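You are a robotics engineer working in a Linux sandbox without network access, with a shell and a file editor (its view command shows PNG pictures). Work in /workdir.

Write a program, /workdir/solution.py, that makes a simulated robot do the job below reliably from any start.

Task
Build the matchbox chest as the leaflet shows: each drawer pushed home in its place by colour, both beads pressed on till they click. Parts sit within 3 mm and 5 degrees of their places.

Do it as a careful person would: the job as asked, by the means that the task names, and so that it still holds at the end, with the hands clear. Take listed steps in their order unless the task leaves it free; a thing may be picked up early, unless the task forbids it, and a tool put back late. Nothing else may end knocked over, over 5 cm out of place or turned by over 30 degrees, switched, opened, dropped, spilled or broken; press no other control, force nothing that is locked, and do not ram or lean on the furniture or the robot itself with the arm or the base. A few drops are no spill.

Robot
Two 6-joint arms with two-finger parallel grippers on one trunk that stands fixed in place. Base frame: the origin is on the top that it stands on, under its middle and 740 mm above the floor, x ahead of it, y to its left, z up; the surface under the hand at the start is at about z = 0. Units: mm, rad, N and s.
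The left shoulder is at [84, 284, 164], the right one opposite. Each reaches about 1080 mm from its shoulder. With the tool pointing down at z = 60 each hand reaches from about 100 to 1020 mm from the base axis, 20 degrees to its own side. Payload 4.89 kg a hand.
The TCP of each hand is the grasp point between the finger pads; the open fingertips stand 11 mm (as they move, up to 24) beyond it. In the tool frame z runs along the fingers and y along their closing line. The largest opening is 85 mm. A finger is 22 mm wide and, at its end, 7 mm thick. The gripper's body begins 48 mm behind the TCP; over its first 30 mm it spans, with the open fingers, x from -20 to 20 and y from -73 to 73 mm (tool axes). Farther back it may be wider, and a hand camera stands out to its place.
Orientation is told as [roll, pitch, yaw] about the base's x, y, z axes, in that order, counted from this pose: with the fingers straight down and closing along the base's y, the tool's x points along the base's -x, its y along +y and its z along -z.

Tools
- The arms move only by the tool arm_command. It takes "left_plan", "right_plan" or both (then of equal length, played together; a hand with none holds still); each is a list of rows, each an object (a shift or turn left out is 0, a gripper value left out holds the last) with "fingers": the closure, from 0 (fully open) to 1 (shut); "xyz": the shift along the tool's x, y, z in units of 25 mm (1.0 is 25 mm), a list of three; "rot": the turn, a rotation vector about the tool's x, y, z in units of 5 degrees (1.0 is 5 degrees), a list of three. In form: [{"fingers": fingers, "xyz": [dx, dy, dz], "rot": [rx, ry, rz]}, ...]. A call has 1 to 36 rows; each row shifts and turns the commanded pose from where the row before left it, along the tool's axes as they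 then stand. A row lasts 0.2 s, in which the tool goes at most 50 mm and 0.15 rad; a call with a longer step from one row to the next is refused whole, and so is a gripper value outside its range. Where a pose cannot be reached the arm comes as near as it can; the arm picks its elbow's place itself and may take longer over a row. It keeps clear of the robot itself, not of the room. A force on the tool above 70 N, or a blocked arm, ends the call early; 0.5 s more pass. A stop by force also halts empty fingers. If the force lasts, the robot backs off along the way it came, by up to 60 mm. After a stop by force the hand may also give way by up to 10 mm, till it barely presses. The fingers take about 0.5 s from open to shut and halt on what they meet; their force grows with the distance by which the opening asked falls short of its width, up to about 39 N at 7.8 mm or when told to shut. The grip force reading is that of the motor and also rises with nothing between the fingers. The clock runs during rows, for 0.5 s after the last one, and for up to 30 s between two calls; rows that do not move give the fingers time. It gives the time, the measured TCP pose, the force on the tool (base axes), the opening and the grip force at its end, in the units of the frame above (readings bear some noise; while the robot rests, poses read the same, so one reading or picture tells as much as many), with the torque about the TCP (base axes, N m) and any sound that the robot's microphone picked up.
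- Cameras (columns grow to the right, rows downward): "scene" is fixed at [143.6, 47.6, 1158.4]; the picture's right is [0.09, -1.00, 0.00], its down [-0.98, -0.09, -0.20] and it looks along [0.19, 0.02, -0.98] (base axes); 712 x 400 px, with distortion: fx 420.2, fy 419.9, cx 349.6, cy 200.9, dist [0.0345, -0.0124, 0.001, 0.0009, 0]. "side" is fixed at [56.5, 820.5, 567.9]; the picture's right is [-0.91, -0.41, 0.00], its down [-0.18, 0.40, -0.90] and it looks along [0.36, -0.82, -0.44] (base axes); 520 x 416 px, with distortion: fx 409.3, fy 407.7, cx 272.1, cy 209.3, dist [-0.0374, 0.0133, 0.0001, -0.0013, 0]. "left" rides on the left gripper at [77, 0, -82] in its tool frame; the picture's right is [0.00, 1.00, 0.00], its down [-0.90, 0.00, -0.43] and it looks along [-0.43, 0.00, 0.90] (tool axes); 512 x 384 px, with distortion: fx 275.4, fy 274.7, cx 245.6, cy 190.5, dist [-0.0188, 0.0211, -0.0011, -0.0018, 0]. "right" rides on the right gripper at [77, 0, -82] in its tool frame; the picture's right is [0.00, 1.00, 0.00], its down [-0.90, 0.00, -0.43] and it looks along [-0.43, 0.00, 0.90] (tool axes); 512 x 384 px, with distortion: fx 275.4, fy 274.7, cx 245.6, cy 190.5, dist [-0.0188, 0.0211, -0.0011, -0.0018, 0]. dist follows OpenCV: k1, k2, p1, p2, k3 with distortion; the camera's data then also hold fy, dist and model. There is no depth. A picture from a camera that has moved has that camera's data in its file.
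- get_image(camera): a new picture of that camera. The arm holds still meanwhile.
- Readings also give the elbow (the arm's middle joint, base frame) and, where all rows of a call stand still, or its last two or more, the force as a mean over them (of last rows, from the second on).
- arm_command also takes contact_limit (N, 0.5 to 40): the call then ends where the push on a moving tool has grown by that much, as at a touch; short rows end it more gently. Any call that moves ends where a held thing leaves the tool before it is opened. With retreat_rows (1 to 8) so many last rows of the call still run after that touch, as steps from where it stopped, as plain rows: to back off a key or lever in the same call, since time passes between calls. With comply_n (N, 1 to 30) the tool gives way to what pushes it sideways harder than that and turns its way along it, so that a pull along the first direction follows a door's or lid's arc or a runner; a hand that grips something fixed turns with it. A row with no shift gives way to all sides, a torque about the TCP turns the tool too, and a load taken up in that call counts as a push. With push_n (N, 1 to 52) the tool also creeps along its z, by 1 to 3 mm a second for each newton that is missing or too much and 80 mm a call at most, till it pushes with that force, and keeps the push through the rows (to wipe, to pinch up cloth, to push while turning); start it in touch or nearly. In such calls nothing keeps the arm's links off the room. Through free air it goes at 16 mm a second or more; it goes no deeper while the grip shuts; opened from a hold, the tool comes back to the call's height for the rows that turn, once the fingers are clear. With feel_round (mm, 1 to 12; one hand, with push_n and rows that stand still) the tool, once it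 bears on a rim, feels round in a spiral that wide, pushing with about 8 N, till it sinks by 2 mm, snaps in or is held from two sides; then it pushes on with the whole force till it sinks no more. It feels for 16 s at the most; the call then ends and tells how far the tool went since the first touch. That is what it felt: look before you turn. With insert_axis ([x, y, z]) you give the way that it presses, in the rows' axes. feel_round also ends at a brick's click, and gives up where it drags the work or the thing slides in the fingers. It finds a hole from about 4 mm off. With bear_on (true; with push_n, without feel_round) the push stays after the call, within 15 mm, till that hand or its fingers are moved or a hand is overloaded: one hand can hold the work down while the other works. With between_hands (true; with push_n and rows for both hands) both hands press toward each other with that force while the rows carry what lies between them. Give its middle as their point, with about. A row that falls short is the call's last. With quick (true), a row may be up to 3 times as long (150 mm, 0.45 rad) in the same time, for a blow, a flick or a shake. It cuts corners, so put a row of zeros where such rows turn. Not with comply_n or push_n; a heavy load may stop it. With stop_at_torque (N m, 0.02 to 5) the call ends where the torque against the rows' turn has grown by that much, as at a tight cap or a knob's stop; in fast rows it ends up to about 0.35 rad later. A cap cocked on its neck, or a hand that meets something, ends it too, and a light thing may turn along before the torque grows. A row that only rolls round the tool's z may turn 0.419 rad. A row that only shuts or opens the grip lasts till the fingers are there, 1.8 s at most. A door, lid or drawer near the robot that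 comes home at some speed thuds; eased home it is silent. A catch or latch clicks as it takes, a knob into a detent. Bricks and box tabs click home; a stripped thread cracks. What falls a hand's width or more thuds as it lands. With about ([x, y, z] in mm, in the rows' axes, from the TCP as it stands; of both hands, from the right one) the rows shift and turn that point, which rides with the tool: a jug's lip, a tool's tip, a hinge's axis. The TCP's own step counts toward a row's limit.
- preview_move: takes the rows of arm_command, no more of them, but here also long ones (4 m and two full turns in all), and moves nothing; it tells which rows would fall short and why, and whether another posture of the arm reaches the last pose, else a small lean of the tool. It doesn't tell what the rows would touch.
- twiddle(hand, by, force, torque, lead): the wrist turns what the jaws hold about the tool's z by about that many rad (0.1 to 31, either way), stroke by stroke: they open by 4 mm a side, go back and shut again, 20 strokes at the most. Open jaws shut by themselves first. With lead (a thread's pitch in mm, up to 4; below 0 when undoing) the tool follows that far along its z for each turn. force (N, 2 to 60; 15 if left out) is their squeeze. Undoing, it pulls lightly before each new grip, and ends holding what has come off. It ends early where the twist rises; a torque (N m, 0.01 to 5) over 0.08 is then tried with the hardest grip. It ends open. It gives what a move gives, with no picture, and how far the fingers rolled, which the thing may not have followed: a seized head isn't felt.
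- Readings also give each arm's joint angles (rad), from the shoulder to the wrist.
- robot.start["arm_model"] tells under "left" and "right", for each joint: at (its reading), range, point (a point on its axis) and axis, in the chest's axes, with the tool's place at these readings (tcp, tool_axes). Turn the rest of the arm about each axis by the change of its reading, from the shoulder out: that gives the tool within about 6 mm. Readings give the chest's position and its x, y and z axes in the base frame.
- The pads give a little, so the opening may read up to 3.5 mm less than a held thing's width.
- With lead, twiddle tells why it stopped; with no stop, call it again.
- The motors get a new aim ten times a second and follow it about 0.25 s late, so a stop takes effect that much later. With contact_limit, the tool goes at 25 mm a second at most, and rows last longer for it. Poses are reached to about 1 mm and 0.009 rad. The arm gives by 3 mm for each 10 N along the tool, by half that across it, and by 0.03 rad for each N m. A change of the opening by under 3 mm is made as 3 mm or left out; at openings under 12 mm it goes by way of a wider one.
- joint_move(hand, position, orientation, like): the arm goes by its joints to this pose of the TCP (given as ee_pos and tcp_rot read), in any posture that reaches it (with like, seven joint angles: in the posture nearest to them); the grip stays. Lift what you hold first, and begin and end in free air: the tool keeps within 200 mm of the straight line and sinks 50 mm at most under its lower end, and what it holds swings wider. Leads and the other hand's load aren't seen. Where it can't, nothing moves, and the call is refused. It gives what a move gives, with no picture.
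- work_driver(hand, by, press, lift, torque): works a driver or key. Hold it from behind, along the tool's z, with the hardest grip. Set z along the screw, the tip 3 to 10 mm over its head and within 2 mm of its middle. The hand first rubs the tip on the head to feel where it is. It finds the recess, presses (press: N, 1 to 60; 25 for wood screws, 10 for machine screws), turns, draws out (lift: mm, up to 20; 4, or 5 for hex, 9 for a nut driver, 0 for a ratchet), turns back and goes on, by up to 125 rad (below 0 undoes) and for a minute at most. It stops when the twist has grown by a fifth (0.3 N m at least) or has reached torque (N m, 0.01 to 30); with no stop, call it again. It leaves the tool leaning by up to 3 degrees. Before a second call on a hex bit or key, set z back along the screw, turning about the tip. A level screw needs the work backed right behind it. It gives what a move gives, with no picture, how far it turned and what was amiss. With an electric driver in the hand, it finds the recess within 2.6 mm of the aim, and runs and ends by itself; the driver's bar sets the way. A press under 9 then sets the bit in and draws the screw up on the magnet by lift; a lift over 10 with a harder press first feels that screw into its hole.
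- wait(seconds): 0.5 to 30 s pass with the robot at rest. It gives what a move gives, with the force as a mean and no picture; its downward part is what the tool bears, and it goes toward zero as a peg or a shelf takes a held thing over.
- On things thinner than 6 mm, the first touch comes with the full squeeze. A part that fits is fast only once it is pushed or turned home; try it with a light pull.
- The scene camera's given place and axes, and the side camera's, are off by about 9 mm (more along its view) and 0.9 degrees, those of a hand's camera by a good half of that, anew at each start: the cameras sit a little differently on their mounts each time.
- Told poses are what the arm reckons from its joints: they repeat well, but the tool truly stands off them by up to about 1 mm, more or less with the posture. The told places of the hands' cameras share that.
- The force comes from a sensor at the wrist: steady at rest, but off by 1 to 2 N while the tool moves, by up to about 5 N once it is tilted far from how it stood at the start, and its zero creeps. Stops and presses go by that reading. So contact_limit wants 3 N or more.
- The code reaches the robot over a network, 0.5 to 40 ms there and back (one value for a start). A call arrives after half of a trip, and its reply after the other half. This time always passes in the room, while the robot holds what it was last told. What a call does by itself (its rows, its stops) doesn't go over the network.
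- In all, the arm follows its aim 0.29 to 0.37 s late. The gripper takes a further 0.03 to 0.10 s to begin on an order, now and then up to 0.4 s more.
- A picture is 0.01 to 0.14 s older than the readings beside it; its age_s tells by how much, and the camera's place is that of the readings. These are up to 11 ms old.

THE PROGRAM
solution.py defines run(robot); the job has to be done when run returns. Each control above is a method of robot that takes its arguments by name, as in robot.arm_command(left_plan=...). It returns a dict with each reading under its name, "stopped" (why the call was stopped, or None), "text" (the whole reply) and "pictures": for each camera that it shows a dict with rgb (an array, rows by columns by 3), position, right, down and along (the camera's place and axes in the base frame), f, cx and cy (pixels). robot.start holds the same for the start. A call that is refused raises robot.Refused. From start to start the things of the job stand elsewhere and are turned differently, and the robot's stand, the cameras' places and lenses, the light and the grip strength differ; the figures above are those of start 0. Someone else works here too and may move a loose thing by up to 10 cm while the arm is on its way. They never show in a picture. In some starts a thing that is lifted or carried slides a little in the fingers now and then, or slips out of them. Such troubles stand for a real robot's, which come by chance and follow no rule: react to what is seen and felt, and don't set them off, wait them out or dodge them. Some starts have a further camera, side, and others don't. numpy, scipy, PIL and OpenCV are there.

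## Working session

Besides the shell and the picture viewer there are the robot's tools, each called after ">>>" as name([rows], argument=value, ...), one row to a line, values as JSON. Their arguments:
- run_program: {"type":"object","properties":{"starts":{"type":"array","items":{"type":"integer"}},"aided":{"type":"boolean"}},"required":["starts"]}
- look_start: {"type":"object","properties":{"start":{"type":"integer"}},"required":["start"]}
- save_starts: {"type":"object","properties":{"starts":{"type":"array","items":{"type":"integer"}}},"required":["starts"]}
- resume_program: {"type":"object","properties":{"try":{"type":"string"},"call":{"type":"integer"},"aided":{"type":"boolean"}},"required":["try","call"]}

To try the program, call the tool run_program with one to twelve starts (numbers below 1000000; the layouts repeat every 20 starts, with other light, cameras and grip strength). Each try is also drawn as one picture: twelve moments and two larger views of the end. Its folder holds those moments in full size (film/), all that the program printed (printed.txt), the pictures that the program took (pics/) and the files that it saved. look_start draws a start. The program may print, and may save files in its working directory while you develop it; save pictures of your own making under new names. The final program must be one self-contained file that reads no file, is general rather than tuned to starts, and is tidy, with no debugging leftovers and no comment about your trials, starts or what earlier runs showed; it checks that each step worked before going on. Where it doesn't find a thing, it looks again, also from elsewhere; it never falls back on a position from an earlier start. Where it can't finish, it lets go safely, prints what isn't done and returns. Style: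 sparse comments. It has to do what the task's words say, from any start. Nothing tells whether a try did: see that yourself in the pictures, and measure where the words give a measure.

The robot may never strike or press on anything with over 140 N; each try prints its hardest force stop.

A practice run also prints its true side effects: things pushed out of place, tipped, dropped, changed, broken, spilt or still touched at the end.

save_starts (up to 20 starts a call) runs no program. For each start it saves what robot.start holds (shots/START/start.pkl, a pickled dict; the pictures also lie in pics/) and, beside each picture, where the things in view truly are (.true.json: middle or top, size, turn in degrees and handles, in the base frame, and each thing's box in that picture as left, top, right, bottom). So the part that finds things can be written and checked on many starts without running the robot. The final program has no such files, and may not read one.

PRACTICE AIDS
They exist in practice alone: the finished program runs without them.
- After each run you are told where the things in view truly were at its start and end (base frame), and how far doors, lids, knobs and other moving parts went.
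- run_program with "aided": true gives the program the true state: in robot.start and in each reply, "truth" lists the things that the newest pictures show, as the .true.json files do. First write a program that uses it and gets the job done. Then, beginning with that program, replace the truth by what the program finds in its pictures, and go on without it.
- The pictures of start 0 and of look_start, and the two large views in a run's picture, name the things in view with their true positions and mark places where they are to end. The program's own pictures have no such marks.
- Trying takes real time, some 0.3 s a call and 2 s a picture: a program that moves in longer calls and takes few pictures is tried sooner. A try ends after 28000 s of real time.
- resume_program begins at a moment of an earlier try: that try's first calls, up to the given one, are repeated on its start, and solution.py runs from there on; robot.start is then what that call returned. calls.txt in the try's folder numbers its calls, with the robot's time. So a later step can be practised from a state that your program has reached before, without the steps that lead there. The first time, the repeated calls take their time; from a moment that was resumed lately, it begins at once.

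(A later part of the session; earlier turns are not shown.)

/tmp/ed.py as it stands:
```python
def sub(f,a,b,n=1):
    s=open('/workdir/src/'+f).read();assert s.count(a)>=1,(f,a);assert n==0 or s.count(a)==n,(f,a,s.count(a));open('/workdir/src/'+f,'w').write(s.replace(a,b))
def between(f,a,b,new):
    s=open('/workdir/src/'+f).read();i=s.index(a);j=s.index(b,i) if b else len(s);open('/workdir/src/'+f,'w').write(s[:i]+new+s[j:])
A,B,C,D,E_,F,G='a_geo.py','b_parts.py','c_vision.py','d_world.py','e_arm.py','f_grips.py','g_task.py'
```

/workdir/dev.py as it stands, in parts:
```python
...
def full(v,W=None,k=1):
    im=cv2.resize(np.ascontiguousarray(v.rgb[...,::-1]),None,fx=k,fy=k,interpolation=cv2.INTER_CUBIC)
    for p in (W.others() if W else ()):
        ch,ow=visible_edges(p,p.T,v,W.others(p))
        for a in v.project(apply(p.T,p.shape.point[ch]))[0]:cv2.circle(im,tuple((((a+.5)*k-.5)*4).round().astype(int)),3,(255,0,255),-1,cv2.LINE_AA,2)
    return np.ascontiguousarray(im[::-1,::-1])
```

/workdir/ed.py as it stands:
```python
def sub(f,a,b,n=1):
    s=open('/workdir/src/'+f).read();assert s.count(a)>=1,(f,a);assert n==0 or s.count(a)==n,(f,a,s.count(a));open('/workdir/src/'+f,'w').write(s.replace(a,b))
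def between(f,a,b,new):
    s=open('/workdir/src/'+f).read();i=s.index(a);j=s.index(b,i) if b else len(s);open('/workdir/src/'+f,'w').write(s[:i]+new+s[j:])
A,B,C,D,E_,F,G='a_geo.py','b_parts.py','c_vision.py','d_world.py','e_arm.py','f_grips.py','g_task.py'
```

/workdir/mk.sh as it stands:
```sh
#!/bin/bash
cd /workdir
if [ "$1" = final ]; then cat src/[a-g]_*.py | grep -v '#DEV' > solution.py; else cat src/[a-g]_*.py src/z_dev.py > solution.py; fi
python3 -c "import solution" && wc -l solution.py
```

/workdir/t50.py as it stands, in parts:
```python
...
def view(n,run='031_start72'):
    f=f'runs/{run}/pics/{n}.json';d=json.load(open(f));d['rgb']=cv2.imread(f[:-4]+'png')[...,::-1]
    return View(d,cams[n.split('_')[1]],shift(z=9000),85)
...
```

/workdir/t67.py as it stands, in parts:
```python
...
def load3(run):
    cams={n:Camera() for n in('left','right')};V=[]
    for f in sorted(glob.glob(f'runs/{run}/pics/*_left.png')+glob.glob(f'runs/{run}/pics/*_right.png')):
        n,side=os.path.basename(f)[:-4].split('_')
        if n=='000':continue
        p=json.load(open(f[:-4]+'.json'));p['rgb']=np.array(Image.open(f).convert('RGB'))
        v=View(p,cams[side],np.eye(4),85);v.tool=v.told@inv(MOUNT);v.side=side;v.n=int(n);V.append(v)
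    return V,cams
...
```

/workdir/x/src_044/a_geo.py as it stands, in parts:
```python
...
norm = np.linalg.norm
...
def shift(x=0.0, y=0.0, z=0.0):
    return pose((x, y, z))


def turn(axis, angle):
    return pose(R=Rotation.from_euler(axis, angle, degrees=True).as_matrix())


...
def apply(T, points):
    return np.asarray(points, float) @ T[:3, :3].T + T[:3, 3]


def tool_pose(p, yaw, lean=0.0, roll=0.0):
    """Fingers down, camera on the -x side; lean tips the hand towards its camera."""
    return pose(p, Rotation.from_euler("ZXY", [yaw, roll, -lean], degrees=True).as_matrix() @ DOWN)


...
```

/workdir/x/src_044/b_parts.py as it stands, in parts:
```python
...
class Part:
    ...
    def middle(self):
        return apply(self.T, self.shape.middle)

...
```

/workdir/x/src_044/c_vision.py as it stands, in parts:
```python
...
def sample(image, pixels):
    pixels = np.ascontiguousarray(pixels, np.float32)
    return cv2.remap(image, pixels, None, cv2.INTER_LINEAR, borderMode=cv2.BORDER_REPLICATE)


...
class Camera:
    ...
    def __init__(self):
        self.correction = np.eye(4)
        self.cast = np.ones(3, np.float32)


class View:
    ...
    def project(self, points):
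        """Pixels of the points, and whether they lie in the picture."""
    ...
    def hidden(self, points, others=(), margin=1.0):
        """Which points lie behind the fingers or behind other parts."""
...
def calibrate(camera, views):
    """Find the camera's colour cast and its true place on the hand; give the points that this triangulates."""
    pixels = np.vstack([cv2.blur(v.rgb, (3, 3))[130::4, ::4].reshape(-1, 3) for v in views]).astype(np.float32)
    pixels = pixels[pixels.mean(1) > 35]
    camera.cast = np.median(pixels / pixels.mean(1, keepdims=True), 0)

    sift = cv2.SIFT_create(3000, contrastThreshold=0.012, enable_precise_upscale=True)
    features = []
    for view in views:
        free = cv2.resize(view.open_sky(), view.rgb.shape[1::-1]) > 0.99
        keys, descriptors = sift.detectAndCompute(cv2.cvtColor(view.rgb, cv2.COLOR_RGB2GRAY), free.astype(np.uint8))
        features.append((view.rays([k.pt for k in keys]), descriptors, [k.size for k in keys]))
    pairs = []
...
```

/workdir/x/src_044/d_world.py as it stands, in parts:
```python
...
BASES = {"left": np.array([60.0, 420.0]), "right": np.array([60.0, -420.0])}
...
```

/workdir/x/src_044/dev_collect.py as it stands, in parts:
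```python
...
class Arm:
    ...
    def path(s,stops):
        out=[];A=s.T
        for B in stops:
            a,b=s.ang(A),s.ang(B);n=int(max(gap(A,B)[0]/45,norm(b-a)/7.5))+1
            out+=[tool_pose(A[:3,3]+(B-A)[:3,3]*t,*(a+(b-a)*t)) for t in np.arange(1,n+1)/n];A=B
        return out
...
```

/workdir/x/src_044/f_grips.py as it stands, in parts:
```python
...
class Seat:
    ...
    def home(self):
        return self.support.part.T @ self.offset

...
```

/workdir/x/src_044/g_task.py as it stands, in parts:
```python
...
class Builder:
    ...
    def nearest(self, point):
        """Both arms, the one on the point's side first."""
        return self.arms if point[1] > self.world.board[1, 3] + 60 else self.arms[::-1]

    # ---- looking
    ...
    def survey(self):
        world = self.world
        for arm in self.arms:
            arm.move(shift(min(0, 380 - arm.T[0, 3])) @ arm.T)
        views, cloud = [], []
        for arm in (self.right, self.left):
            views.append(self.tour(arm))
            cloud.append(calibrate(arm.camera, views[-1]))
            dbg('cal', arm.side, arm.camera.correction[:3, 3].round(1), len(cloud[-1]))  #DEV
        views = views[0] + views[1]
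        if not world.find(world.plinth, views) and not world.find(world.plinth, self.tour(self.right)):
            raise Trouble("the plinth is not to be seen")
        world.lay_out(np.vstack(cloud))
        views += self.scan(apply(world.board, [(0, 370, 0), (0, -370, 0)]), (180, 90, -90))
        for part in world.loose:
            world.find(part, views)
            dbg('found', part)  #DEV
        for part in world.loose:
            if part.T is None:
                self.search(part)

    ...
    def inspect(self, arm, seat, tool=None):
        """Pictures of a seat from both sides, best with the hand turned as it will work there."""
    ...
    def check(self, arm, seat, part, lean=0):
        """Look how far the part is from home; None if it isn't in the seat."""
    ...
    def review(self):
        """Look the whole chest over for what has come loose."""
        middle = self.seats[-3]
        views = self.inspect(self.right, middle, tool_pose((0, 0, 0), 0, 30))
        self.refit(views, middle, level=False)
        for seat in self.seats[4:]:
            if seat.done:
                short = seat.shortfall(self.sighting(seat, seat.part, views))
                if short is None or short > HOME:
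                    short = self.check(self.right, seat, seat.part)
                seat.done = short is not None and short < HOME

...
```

>>> save_starts(starts=[1080,1081,1082,1083,1084,1085,1086,1087,1088,1089,1090,1091,1092,1093,1094,1095,1096,1097,1098,1099])

```text
shots/1080: start.pkl, pics/000_scene.true.json, pics/000_right.true.json, pics/000_left.true.json, pics/000_side.true.json
shots/1081: start.pkl, pics/000_scene.true.json, pics/000_right.true.json, pics/000_left.true.json, pics/000_side.true.json
shots/1082: start.pkl, pics/000_scene.true.json, pics/000_right.true.json, pics/000_left.true.json, pics/000_side.true.json
shots/1083: start.pkl, pics/000_scene.true.json, pics/000_right.true.json, pics/000_left.true.json, pics/000_side.true.json
shots/1084: start.pkl, pics/000_scene.true.json, pics/000_right.true.json, pics/000_left.true.json, pics/000_side.true.json
shots/1085: start.pkl, pics/000_scene.true.json, pics/000_right.true.json, pics/000_left.true.json, pics/000_side.true.json
shots/1086: start.pkl, pics/000_scene.true.json, pics/000_right.true.json, pics/000_left.true.json, pics/000_side.true.json
shots/1087: start.pkl, pics/000_scene.true.json, pics/000_right.true.json, pics/000_left.true.json, pics/000_side.true.json
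shots/1088: start.pkl, pics/000_scene.true.json, pics/000_right.true.json, pics/000_left.true.json, pics/000_side.true.json
shots/1089: start.pkl, pics/000_scene.true.json, pics/000_right.true.json, pics/000_left.true.json, pics/000_side.true.json
shots/1090: start.pkl, pics/000_scene.true.json, pics/000_right.true.json, pics/000_left.true.json, pics/000_side.true.json
shots/1091: start.pkl, pics/000_scene.true.json, pics/000_right.true.json, pics/000_left.true.json, pics/000_side.true.json
shots/1092: start.pkl, pics/000_scene.true.json, pics/000_right.true.json, pics/000_left.true.json, pics/000_side.true.json
shots/1093: start.pkl, pics/000_scene.true.json, pics/000_right.true.json, pics/000_left.true.json, pics/000_side.true.json
shots/1094: start.pkl, pics/000_scene.true.json, pics/000_right.true.json, pics/000_left.true.json, pics/000_side.true.json
shots/1095: start.pkl, pics/000_scene.true.json, pics/000_right.true.json, pics/000_left.true.json, pics/000_side.true.json
shots/1096: start.pkl, pics/000_scene.true.json, pics/000_right.true.json, pics/000_left.true.json, pics/000_side.true.json
shots/1097: start.pkl, pics/000_scene.true.json, pics/000_right.true.json, pics/000_left.true.json, pics/000_side.true.json
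shots/1098: start.pkl, pics/000_scene.true.json, pics/000_right.true.json, pics/000_left.true.json, pics/000_side.true.json
shots/1099: start.pkl, pics/000_scene.true.json, pics/000_right.true.json, pics/000_left.true.json, pics/000_side.true.json
```

>>> save_starts(starts=[1100,1101,1102,1103,1104,1105,1106,1107,1108,1109,1110,1111,1112,1113,1114,1115,1116,1117,1118,1119])

```text
shots/1100: start.pkl, pics/000_scene.true.json, pics/000_right.true.json, pics/000_left.true.json, pics/000_side.true.json
shots/1101: start.pkl, pics/000_scene.true.json, pics/000_right.true.json, pics/000_left.true.json, pics/000_side.true.json
shots/1102: start.pkl, pics/000_scene.true.json, pics/000_right.true.json, pics/000_left.true.json, pics/000_side.true.json
shots/1103: start.pkl, pics/000_scene.true.json, pics/000_right.true.json, pics/000_left.true.json, pics/000_side.true.json
shots/1104: start.pkl, pics/000_scene.true.json, pics/000_right.true.json, pics/000_left.true.json, pics/000_side.true.json
shots/1105: start.pkl, pics/000_scene.true.json, pics/000_right.true.json, pics/000_left.true.json, pics/000_side.true.json
shots/1106: start.pkl, pics/000_scene.true.json, pics/000_right.true.json, pics/000_left.true.json, pics/000_side.true.json
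shots/1107: start.pkl, pics/000_scene.true.json, pics/000_right.true.json, pics/000_left.true.json, pics/000_side.true.json
shots/1108: start.pkl, pics/000_scene.true.json, pics/000_right.true.json, pics/000_left.true.json, pics/000_side.true.json
shots/1109: start.pkl, pics/000_scene.true.json, pics/000_right.true.json, pics/000_left.true.json, pics/000_side.true.json
shots/1110: start.pkl, pics/000_scene.true.json, pics/000_right.true.json, pics/000_left.true.json, pics/000_side.true.json
shots/1111: start.pkl, pics/000_scene.true.json, pics/000_right.true.json, pics/000_left.true.json, pics/000_side.true.json
shots/1112: start.pkl, pics/000_scene.true.json, pics/000_right.true.json, pics/000_left.true.json, pics/000_side.true.json
shots/1113: start.pkl, pics/000_scene.true.json, pics/000_right.true.json, pics/000_left.true.json, pics/000_side.true.json
shots/1114: start.pkl, pics/000_scene.true.json, pics/000_right.true.json, pics/000_left.true.json, pics/000_side.true.json
shots/1115: start.pkl, pics/000_scene.true.json, pics/000_right.true.json, pics/000_left.true.json, pics/000_side.true.json
shots/1116: start.pkl, pics/000_scene.true.json, pics/000_right.true.json, pics/000_left.true.json, pics/000_side.true.json
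shots/1117: start.pkl, pics/000_scene.true.json, pics/000_right.true.json, pics/000_left.true.json, pics/000_side.true.json
shots/1118: start.pkl, pics/000_scene.true.json, pics/000_right.true.json, pics/000_left.true.json, pics/000_side.true.json
shots/1119: start.pkl, pics/000_scene.true.json, pics/000_right.true.json, pics/000_left.true.json, pics/000_side.true.json
```

>>> save_starts(starts=[1120,1121,1122,1123,1124,1125,1126,1127,1128,1129,1130,1131,1132,1133,1134,1135,1136,1137,1138,1139])

```text
shots/1120: start.pkl, pics/000_scene.true.json, pics/000_right.true.json, pics/000_left.true.json, pics/000_side.true.json
shots/1121: start.pkl, pics/000_scene.true.json, pics/000_right.true.json, pics/000_left.true.json, pics/000_side.true.json
shots/1122: start.pkl, pics/000_scene.true.json, pics/000_right.true.json, pics/000_left.true.json, pics/000_side.true.json
shots/1123: start.pkl, pics/000_scene.true.json, pics/000_right.true.json, pics/000_left.true.json, pics/000_side.true.json
shots/1124: start.pkl, pics/000_scene.true.json, pics/000_right.true.json, pics/000_left.true.json, pics/000_side.true.json
shots/1125: start.pkl, pics/000_scene.true.json, pics/000_right.true.json, pics/000_left.true.json, pics/000_side.true.json
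shots/1126: start.pkl, pics/000_scene.true.json, pics/000_right.true.json, pics/000_left.true.json, pics/000_side.true.json
shots/1127: start.pkl, pics/000_scene.true.json, pics/000_right.true.json, pics/000_left.true.json, pics/000_side.true.json
shots/1128: start.pkl, pics/000_scene.true.json, pics/000_right.true.json, pics/000_left.true.json, pics/000_side.true.json
shots/1129: start.pkl, pics/000_scene.true.json, pics/000_right.true.json, pics/000_left.true.json, pics/000_side.true.json
shots/1130: start.pkl, pics/000_scene.true.json, pics/000_right.true.json, pics/000_left.true.json, pics/000_side.true.json
shots/1131: start.pkl, pics/000_scene.true.json, pics/000_right.true.json, pics/000_left.true.json, pics/000_side.true.json
shots/1132: start.pkl, pics/000_scene.true.json, pics/000_right.true.json, pics/000_left.true.json, pics/000_side.true.json
shots/1133: start.pkl, pics/000_scene.true.json, pics/000_right.true.json, pics/000_left.true.json, pics/000_side.true.json
shots/1134: start.pkl, pics/000_scene.true.json, pics/000_right.true.json, pics/000_left.true.json, pics/000_side.true.json
shots/1135: start.pkl, pics/000_scene.true.json, pics/000_right.true.json, pics/000_left.true.json, pics/000_side.true.json
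shots/1136: start.pkl, pics/000_scene.true.json, pics/000_right.true.json, pics/000_left.true.json, pics/000_side.true.json
shots/1137: start.pkl, pics/000_scene.true.json, pics/000_right.true.json, pics/000_left.true.json, pics/000_side.true.json
shots/1138: start.pkl, pics/000_scene.true.json, pics/000_right.true.json, pics/000_left.true.json, pics/000_side.true.json
shots/1139: start.pkl, pics/000_scene.true.json, pics/000_right.true.json, pics/000_left.true.json, pics/000_side.true.json
```

>>> save_starts(starts=[1140,1141,1142,1143,1144,1145,1146,1147,1148,1149,1150,1151,1152,1153,1154,1155,1156,1157,1158,1159])

```text
shots/1140: start.pkl, pics/000_scene.true.json, pics/000_right.true.json, pics/000_left.true.json, pics/000_side.true.json
shots/1141: start.pkl, pics/000_scene.true.json, pics/000_right.true.json, pics/000_left.true.json, pics/000_side.true.json
shots/1142: start.pkl, pics/000_scene.true.json, pics/000_right.true.json, pics/000_left.true.json, pics/000_side.true.json
shots/1143: start.pkl, pics/000_scene.true.json, pics/000_right.true.json, pics/000_left.true.json, pics/000_side.true.json
shots/1144: start.pkl, pics/000_scene.true.json, pics/000_right.true.json, pics/000_left.true.json, pics/000_side.true.json
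shots/1145: start.pkl, pics/000_scene.true.json, pics/000_right.true.json, pics/000_left.true.json, pics/000_side.true.json
shots/1146: start.pkl, pics/000_scene.true.json, pics/000_right.true.json, pics/000_left.true.json, pics/000_side.true.json
shots/1147: start.pkl, pics/000_scene.true.json, pics/000_right.true.json, pics/000_left.true.json, pics/000_side.true.json
shots/1148: start.pkl, pics/000_scene.true.json, pics/000_right.true.json, pics/000_left.true.json, pics/000_side.true.json
shots/1149: start.pkl, pics/000_scene.true.json, pics/000_right.true.json, pics/000_left.true.json, pics/000_side.true.json
shots/1150: start.pkl, pics/000_scene.true.json, pics/000_right.true.json, pics/000_left.true.json, pics/000_side.true.json
shots/1151: start.pkl, pics/000_scene.true.json, pics/000_right.true.json, pics/000_left.true.json, pics/000_side.true.json
shots/1152: start.pkl, pics/000_scene.true.json, pics/000_right.true.json, pics/000_left.true.json, pics/000_side.true.json
shots/1153: start.pkl, pics/000_scene.true.json, pics/000_right.true.json, pics/000_left.true.json, pics/000_side.true.json
shots/1154: start.pkl, pics/000_scene.true.json, pics/000_right.true.json, pics/000_left.true.json, pics/000_side.true.json
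shots/1155: start.pkl, pics/000_scene.true.json, pics/000_right.true.json, pics/000_left.true.json, pics/000_side.true.json
shots/1156: start.pkl, pics/000_scene.true.json, pics/000_right.true.json, pics/000_left.true.json, pics/000_side.true.json
shots/1157: start.pkl, pics/000_scene.true.json, pics/000_right.true.json, pics/000_left.true.json, pics/000_side.true.json
shots/1158: start.pkl, pics/000_scene.true.json, pics/000_right.true.json, pics/000_left.true.json, pics/000_side.true.json
shots/1159: start.pkl, pics/000_scene.true.json, pics/000_right.true.json, pics/000_left.true.json, pics/000_side.true.json
```

```bash
cd /workdir && ls shots | wc -l && cat > t70.py <<'E'
import glob,os,numpy as np,cv2
R={}
for d in sorted(glob.glob('shots/*'))+sorted(glob.glob('runs/*_start*')):
    s=int(d.split('start')[-1].split('/')[-1])
    for c in('left','right','scene','side'):
        f=f'{d}/pics/000_{c}.png'
        if (s,c) in R or not os.path.exists(f):continue
        im=cv2.imread(f);g=im.mean(2).astype(np.float32)
        mid=(g>60)&(g<235);cast=np.median((im/np.maximum(g,1)[...,None])[mid],0)
        lap=abs(cv2.Laplacian(g,cv2.CV_32F))
        R[s,c]=(np.median(g),np.percentile(g,85),(im.min(2)>245).mean(),cast[2]-cast[0],np.median(lap),np.percentile(abs(cv2.Sobel(g,cv2.CV_32F,1,0)),99.7)/np.percentile(g,85),f)
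import pickle;pickle.dump(R,open('/tmp/R.pkl','wb'))
for c in('left','right','scene','side'):
    K=[k for k in R if k[1]==c];print(c,len(K))
    for j,n in enumerate(('median','p85','blown','cast','noise','sharp')):
        S=sorted(K,key=lambda k:R[k][j]);f=lambda k:f'{k[0]}:{R[k][j]:.3g}'
        print('  ',n,' '.join(map(f,S[:4])),'|',f'{R[S[len(S)//2]][j]:.3g}','|',' '.join(map(f,S[-6:])))
E
python3 t70.py
```

```text
180
left 271
   median 1137:98.7 1074:100 114:103 90:110 | 147 | 69:186 1109:188 1070:191 1067:198 1102:200 120:254
   p85 119:135 113:139 1080:144 1029:144 | 180 | 1016:218 1154:218 1003:223 1067:223 1102:233 120:255
   blown 0:0 1:0 10:0 1002:0 | 0 | 1011:0.0273 21:0.0274 18:0.032 1131:0.0525 1121:0.0684 120:0.596
   cast 64:-0.219 43:-0.204 28:-0.186 61:-0.136 | -0.00391 | 1058:0.119 14:0.134 7:0.139 1091:0.153 56:0.154 1056:0.168
   noise 120:1.33 49:1.33 15:1.33 1119:1.67 | 3 | 1111:5.33 1153:5.33 82:5.33 1096:5.33 4:5.67 37:6
   sharp 48:1.63 1053:1.65 70:1.71 1066:1.74 | 2.36 | 1029:3.26 1034:3.31 1132:3.33 1047:3.35 18:3.38 1004:3.6
right 271
   median 9:81 1028:83 1000:83.3 64:85.7 | 131 | 12:175 1155:177 1018:184 1069:185 122:189 1045:197
   p85 1115:143 1011:150 1000:154 1076:160 | 200 | 8:240 1045:241 51:245 1049:252 1137:254 103:255
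   blown 0:0 1:0 1000:0 1001:0 | 0 | 43:0.0761 1099:0.0764 8:0.0847 1049:0.151 1137:0.233 103:0.24
   cast 1137:-0.136 103:-0.113 1018:-0.0977 1144:-0.0963 | 0.0508 | 108:0.169 1078:0.17 60:0.173 17:0.182 1044:0.185 106:0.336
   noise 1100:2 1107:2.33 1104:2.33 18:2.33 | 4 | 1011:7 1028:7 1003:7 48:7 1059:7.33 3:7.33
   sharp 1054:1.79 1103:1.8 1118:1.82 54:1.84 | 2.66 | 1070:3.62 115:3.63 50:3.64 1011:3.64 74:3.72 1010:3.84
scene 271
   median 1050:108 86:109 1086:110 1069:112 | 144 | 1068:176 1095:178 1102:182 25:182 1088:183 1057:191
   p85 1:157 1092:161 1055:164 1030:167 | 200 | 1068:233 1150:234 113:234 55:236 21:237 1088:238
   blown 1:0 10:0 1007:0 1008:0 | 0.0112 | 1095:0.0749 1068:0.081 21:0.0914 55:0.092 1088:0.1 113:0.102
   cast 45:-0.328 1129:-0.218 1094:-0.194 19:-0.176 | 0.0033 | 1009:0.123 1078:0.123 49:0.142 1113:0.161 46:0.165 1086:0.176
   noise 1006:2 1126:2 1140:2 1086:2 | 3.67 | 110:6.33 1065:6.33 1123:6.33 102:6.33 119:6.33 68:6.33
   sharp 1150:2.14 1038:2.15 55:2.18 1005:2.2 | 2.69 | 7:3.23 123:3.24 1124:3.25 71:3.32 1137:3.33 1084:3.42
side 271
   median 58:93 1050:100 1134:102 86:105 | 150 | 1124:188 101:190 1027:193 6:196 1067:209 39:218
   p85 58:136 1095:144 1079:146 1022:152 | 199 | 1117:228 101:233 6:236 1027:241 1067:251 39:254
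   blown 10:0 1002:0 1004:0 1010:0 | 0.00107 | 1157:0.0734 1117:0.0806 6:0.0812 1027:0.0926 1067:0.161 39:0.185
   cast 9:-0.185 1141:-0.165 1063:-0.15 1096:-0.14 | 0.0152 | 90:0.135 1028:0.151 62:0.187 1049:0.19 1078:0.194 1033:0.246
   noise 77:2 1070:2 1149:2 1033:2 | 3.33 | 33:6.33 1146:6.33 1034:6.67 1094:6.67 1032:6.67 1110:6.67
   sharp 1013:2.2 1018:2.24 1149:2.26 113:2.31 | 2.85 | 1015:3.56 1036:3.58 1108:3.59 1094:3.62 1050:3.68 58:3.69
```

>>> save_starts(starts=[120])

```text
shots/120: start.pkl, pics/000_scene.true.json, pics/000_right.true.json, pics/000_left.true.json, pics/000_side.true.json
```

```bash
cd /workdir && python3 -c "
import cv2,numpy as np
for f in ('shots/120/pics/000_left.png','runs/045_start120/pics/000_left.png','shots/120/pics/000_right.png','runs/045_start120/pics/000_right.png'):
    im=cv2.imread(f);print(f,np.percentile(im.mean(2),[10,50,90]).round(),(im.min(2)>245).mean().round(2))
"
```

```text
shots/120/pics/000_left.png [ 66. 254. 255.] 0.6
runs/045_start120/pics/000_left.png [ 66. 254. 255.] 0.6
shots/120/pics/000_right.png [ 33. 153. 230.] 0.03
runs/045_start120/pics/000_right.png [ 33. 153. 230.] 0.03
```

```bash
cd /workdir && cat > t71.py <<'E'
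from t67 import *
V,cams=load3('045_start120')
L=[v for v in V if v.side=='left']
print([v.n for v in L])
ims=[full(v) for v in (L[3],L[5],L[8],L[16],L[20],L[27])]
cv2.imwrite('v/m.png',np.vstack([np.hstack(ims[i:i+3]) for i in (0,3)]))
cl=[calibrate(cams['right'],V[:12]),calibrate(cams['left'],V[12:24])]
pickle.dump(({n:(c.correction,c.cast) for n,c in cams.items()},cl),open('/tmp/cal120.pkl','wb'))
rng=np.random.default_rng(0)
def stats(name,c,yaw,hx,hy,z):
  for side in('left','right'):
    P=apply(shift(*c,z)@turn('z',yaw+90),np.c_[rng.uniform(-hx,hx,60),rng.uniform(-hy,hy,60),np.zeros(60)]);px=[]
    for v in V:
        if v.side==side:
            q,i=v.project(P);i&=~v.hidden(P,margin=4)
            if i.any():px.append(sample(cv2.GaussianBlur(v.rgb.astype(np.float32)/v.camera.cast,(0,0),.8),q[None,i])[0])
    px=np.vstack(px);h=cv2.cvtColor(px[None],cv2.COLOR_RGB2HSV)[0]
    print(name,side,np.median(px,0).round(),'hue',np.percentile(h[:,0],[10,50,90]).round(),'sat',np.percentile(h[:,1],[10,50,90]).round(2))
stats('storey',(376,75),-90,22,45,39);stats('top',(462,228),-23,10,45,21);stats('plinth',(389,-120),-90,25,45,24)
stats('bead',(254,-15),0,2,2,26);stats('table',(130,250),0,20,20,0);stats('board',(300,160),0,10,10,12)
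stats('blue',(326,-284),0,8,8,15);stats('green',(314,-362),0,8,8,15);stats('red',(286,-448),0,8,8,15)
E
OMP_NUM_THREADS=1 python3 t71.py
```

```text
[53, 56, 60, 63, 67, 70, 74, 77, 81, 84, 88, 91, 95, 99, 103, 123, 126, 130, 134, 137, 140, 144, 149, 184, 187, 191, 195, 198, 202, 205, 208, 243, 246, 255, 258, 262, 265, 268, 271, 274, 278, 312, 315, 318, 321, 325, 328, 331, 334, 367, 370, 379, 382, 385, 388, 391, 394, 398, 401, 447, 450, 453, 456, 459, 462, 465, 468]
storey left [251. 253. 261.] hue [ 99. 230. 231.] sat [0.02 0.04 0.04]
storey right [249. 232. 188.] hue [40. 44. 54.] sat [0.19 0.24 0.29]
top left [247. 176. 118.] hue [22. 27. 36.] sat [0.42 0.52 0.59]
top right [146.  89.  56.] hue [21. 22. 23.] sat [0.57 0.61 0.63]
plinth left [249. 212. 150.] hue [27. 38. 59.] sat [0.23 0.39 0.5 ]
plinth right [174. 118.  81.] hue [23. 24. 26.] sat [0.48 0.54 0.57]
bead left [251. 253. 214.] hue [ 61.  62. 212.] sat [0.03 0.16 0.34]
bead right [251. 250. 144.] hue [54. 60. 62.] sat [0.33 0.43 0.47]
table left [251. 253. 261.] hue [229. 231. 232.] sat [0.04 0.04 0.04]
table right [192. 193. 195.] hue [196. 209. 224.] sat [0.01 0.02 0.02]
board left [146. 145. 143.] hue [30. 40. 70.] sat [0.01 0.02 0.03]
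board right [58. 57. 57.] hue [ 15.  75. 344.] sat [0.01 0.01 0.03]
blue left [132. 147. 167.] hue [193. 216. 222.] sat [0.16 0.32 0.54]
blue right [ 90. 118. 171.] hue [218. 219. 221.] sat [0.46 0.47 0.52]
green left [59. 97. 85.] hue [129. 133. 221.] sat [0.26 0.43 0.51]
green right [ 90. 135.  94.] hue [125. 127. 131.] sat [0.32 0.34 0.39]
red left [85. 51. 42.] hue [  5.  13. 124.] sat [0.37 0.69 0.88]
red right [164.  72.  67.] hue [2. 3. 5.] sat [0.56 0.59 0.62]
```

View /workdir/v/m.png

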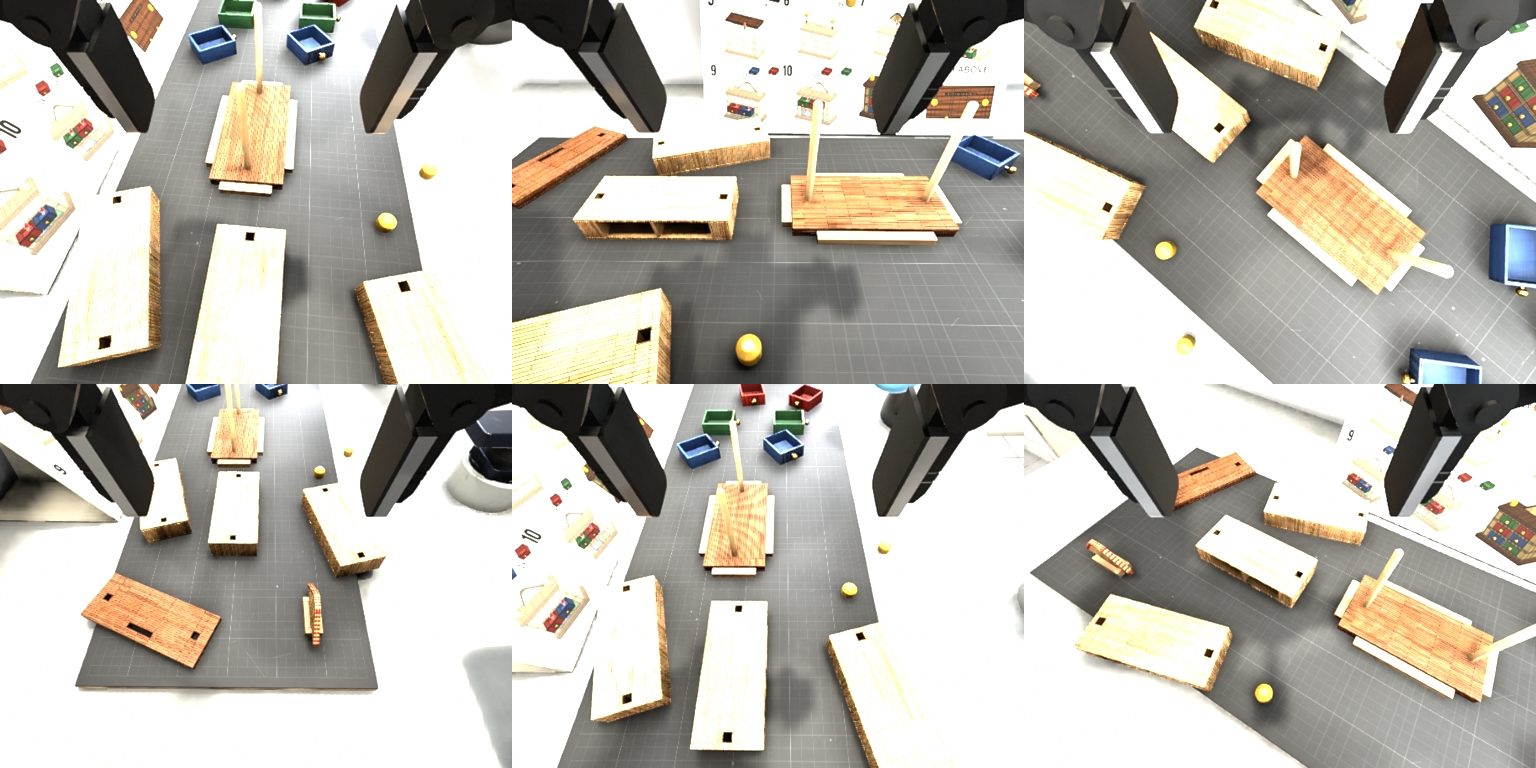

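```bash
cd /workdir && cat > /tmp/e.py <<'E'
from ed import *
sub(C,'''        self.cast = np.ones(3, np.float32)
''','''        self.cast = np.ones(3, np.float32)
        self.dazzled = False  # so bright that pale wood comes out white
''')
sub(C,'''    pixels = pixels[pixels.mean(1) > 35]
''','''    camera.dazzled = np.mean(pixels.min(1) > 245) > 0.12
    pixels = pixels[pixels.mean(1) > 35]
''')
sub(G,'''        """Both arms, the one on the point's side first."""
        return self.arms if point[1] > self.world.board[1, 3] + 60 else self.arms[::-1]
''','''        """Both arms, the one on the point's side first, unless the other sees better and is near enough."""
        near, far = self.arms if point[1] > self.world.board[1, 3] + 60 else self.arms[::-1]
        swap = near.camera.dazzled and not far.camera.dazzled and norm(point[:2] - BASES[far.side]) < 920
        return (far, near) if swap else (near, far)
''')
sub(G,'''        views = views[0] + views[1]
''','''        views = [view for view in chain(*views) if not view.camera.dazzled] or [*chain(*views)]
''')
sub(G,'''        middle = self.seats[-3]
        views = self.inspect(self.right, middle, tool_pose((0, 0, 0), 0, 30))
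''','''        middle = self.seats[-3]
        arm = self.nearest(middle.home[:3, 3])[0]
        views = self.inspect(arm, middle, tool_pose((0, 0, 0), 0, 30))
''')
sub(G,'''self.check(self.right, seat, seat.part)''','''self.check(arm, seat, seat.part)''')
sub(G,'''arm.camera.correction[:3, 3].round(1), len(cloud[-1]))''','''arm.camera.correction[:3, 3].round(1), len(cloud[-1]), arm.camera.dazzled)''')
E
PYTHONPATH=. python3 /tmp/e.py && ./mk.sh && cat x.sh && cat x/drop2.py | head -40
```

```text
1939 solution.py
#!/bin/bash
cd /workdir; cat src/[a-g]_*.py src/z_dev.py $1 > solution.py; python3 -c "import solution"
RNG = None
_follow, _insert = Arm.follow, Builder.insert
def insert(b, arm, part, seat, spin):
    global RNG
    if RNG is None:
        RNG = np.random.default_rng(int(abs(b.robot.start['left_ee_pos'][0]) * 10 + abs(b.robot.start['right_ee_pos'][1]) * 1000))
        DEV['which'] = [int(RNG.integers(0, 3)), 3]
    k = b.seats.index(seat)
    if k in DEV['which']:
        DEV['which'].remove(k); DEV['arm'] = True
    return _insert(b, arm, part, seat, spin)
def follow(arm, stops, **options):
    if not (DEV.get('arm') and arm.held): return _follow(arm, stops, **options)
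    DEV['arm'] = False
    poses = arm.path([arm.stop(arm.aim), *stops], 25, 8.3)
    rows = arm.rows(poses)
    near = [i for i, T in enumerate(poses) if norm((T - poses[-1])[:2, 3]) < 130]
    k = int(RNG.choice(near))
    while k > 30:
        arm.command(rows[:20]); rows = rows[20:]; k -= 20
    part = arm.held; rows = (rows + [{}, {}, {}])[:k + 2]; rows[k] = dict(rows[k], fingers=float(max(0, 1 - (arm.width + 12) / 85)))
    arm.command(rows)
    dbg('FORCED DROP', part, k, len(rows))
    arm.held, arm.lost, part.T = None, (part, part.middle), None
    raise Trouble(f"the {part.name} was dropped")
Arm.follow, Builder.insert = follow, insert
def build(b):
    b.survey()
    for seat in b.seats[:4]:
        if checkpoint(b, seat): continue
        b.fill(seat)
        if not seat.done: break
Builder.build = build
```

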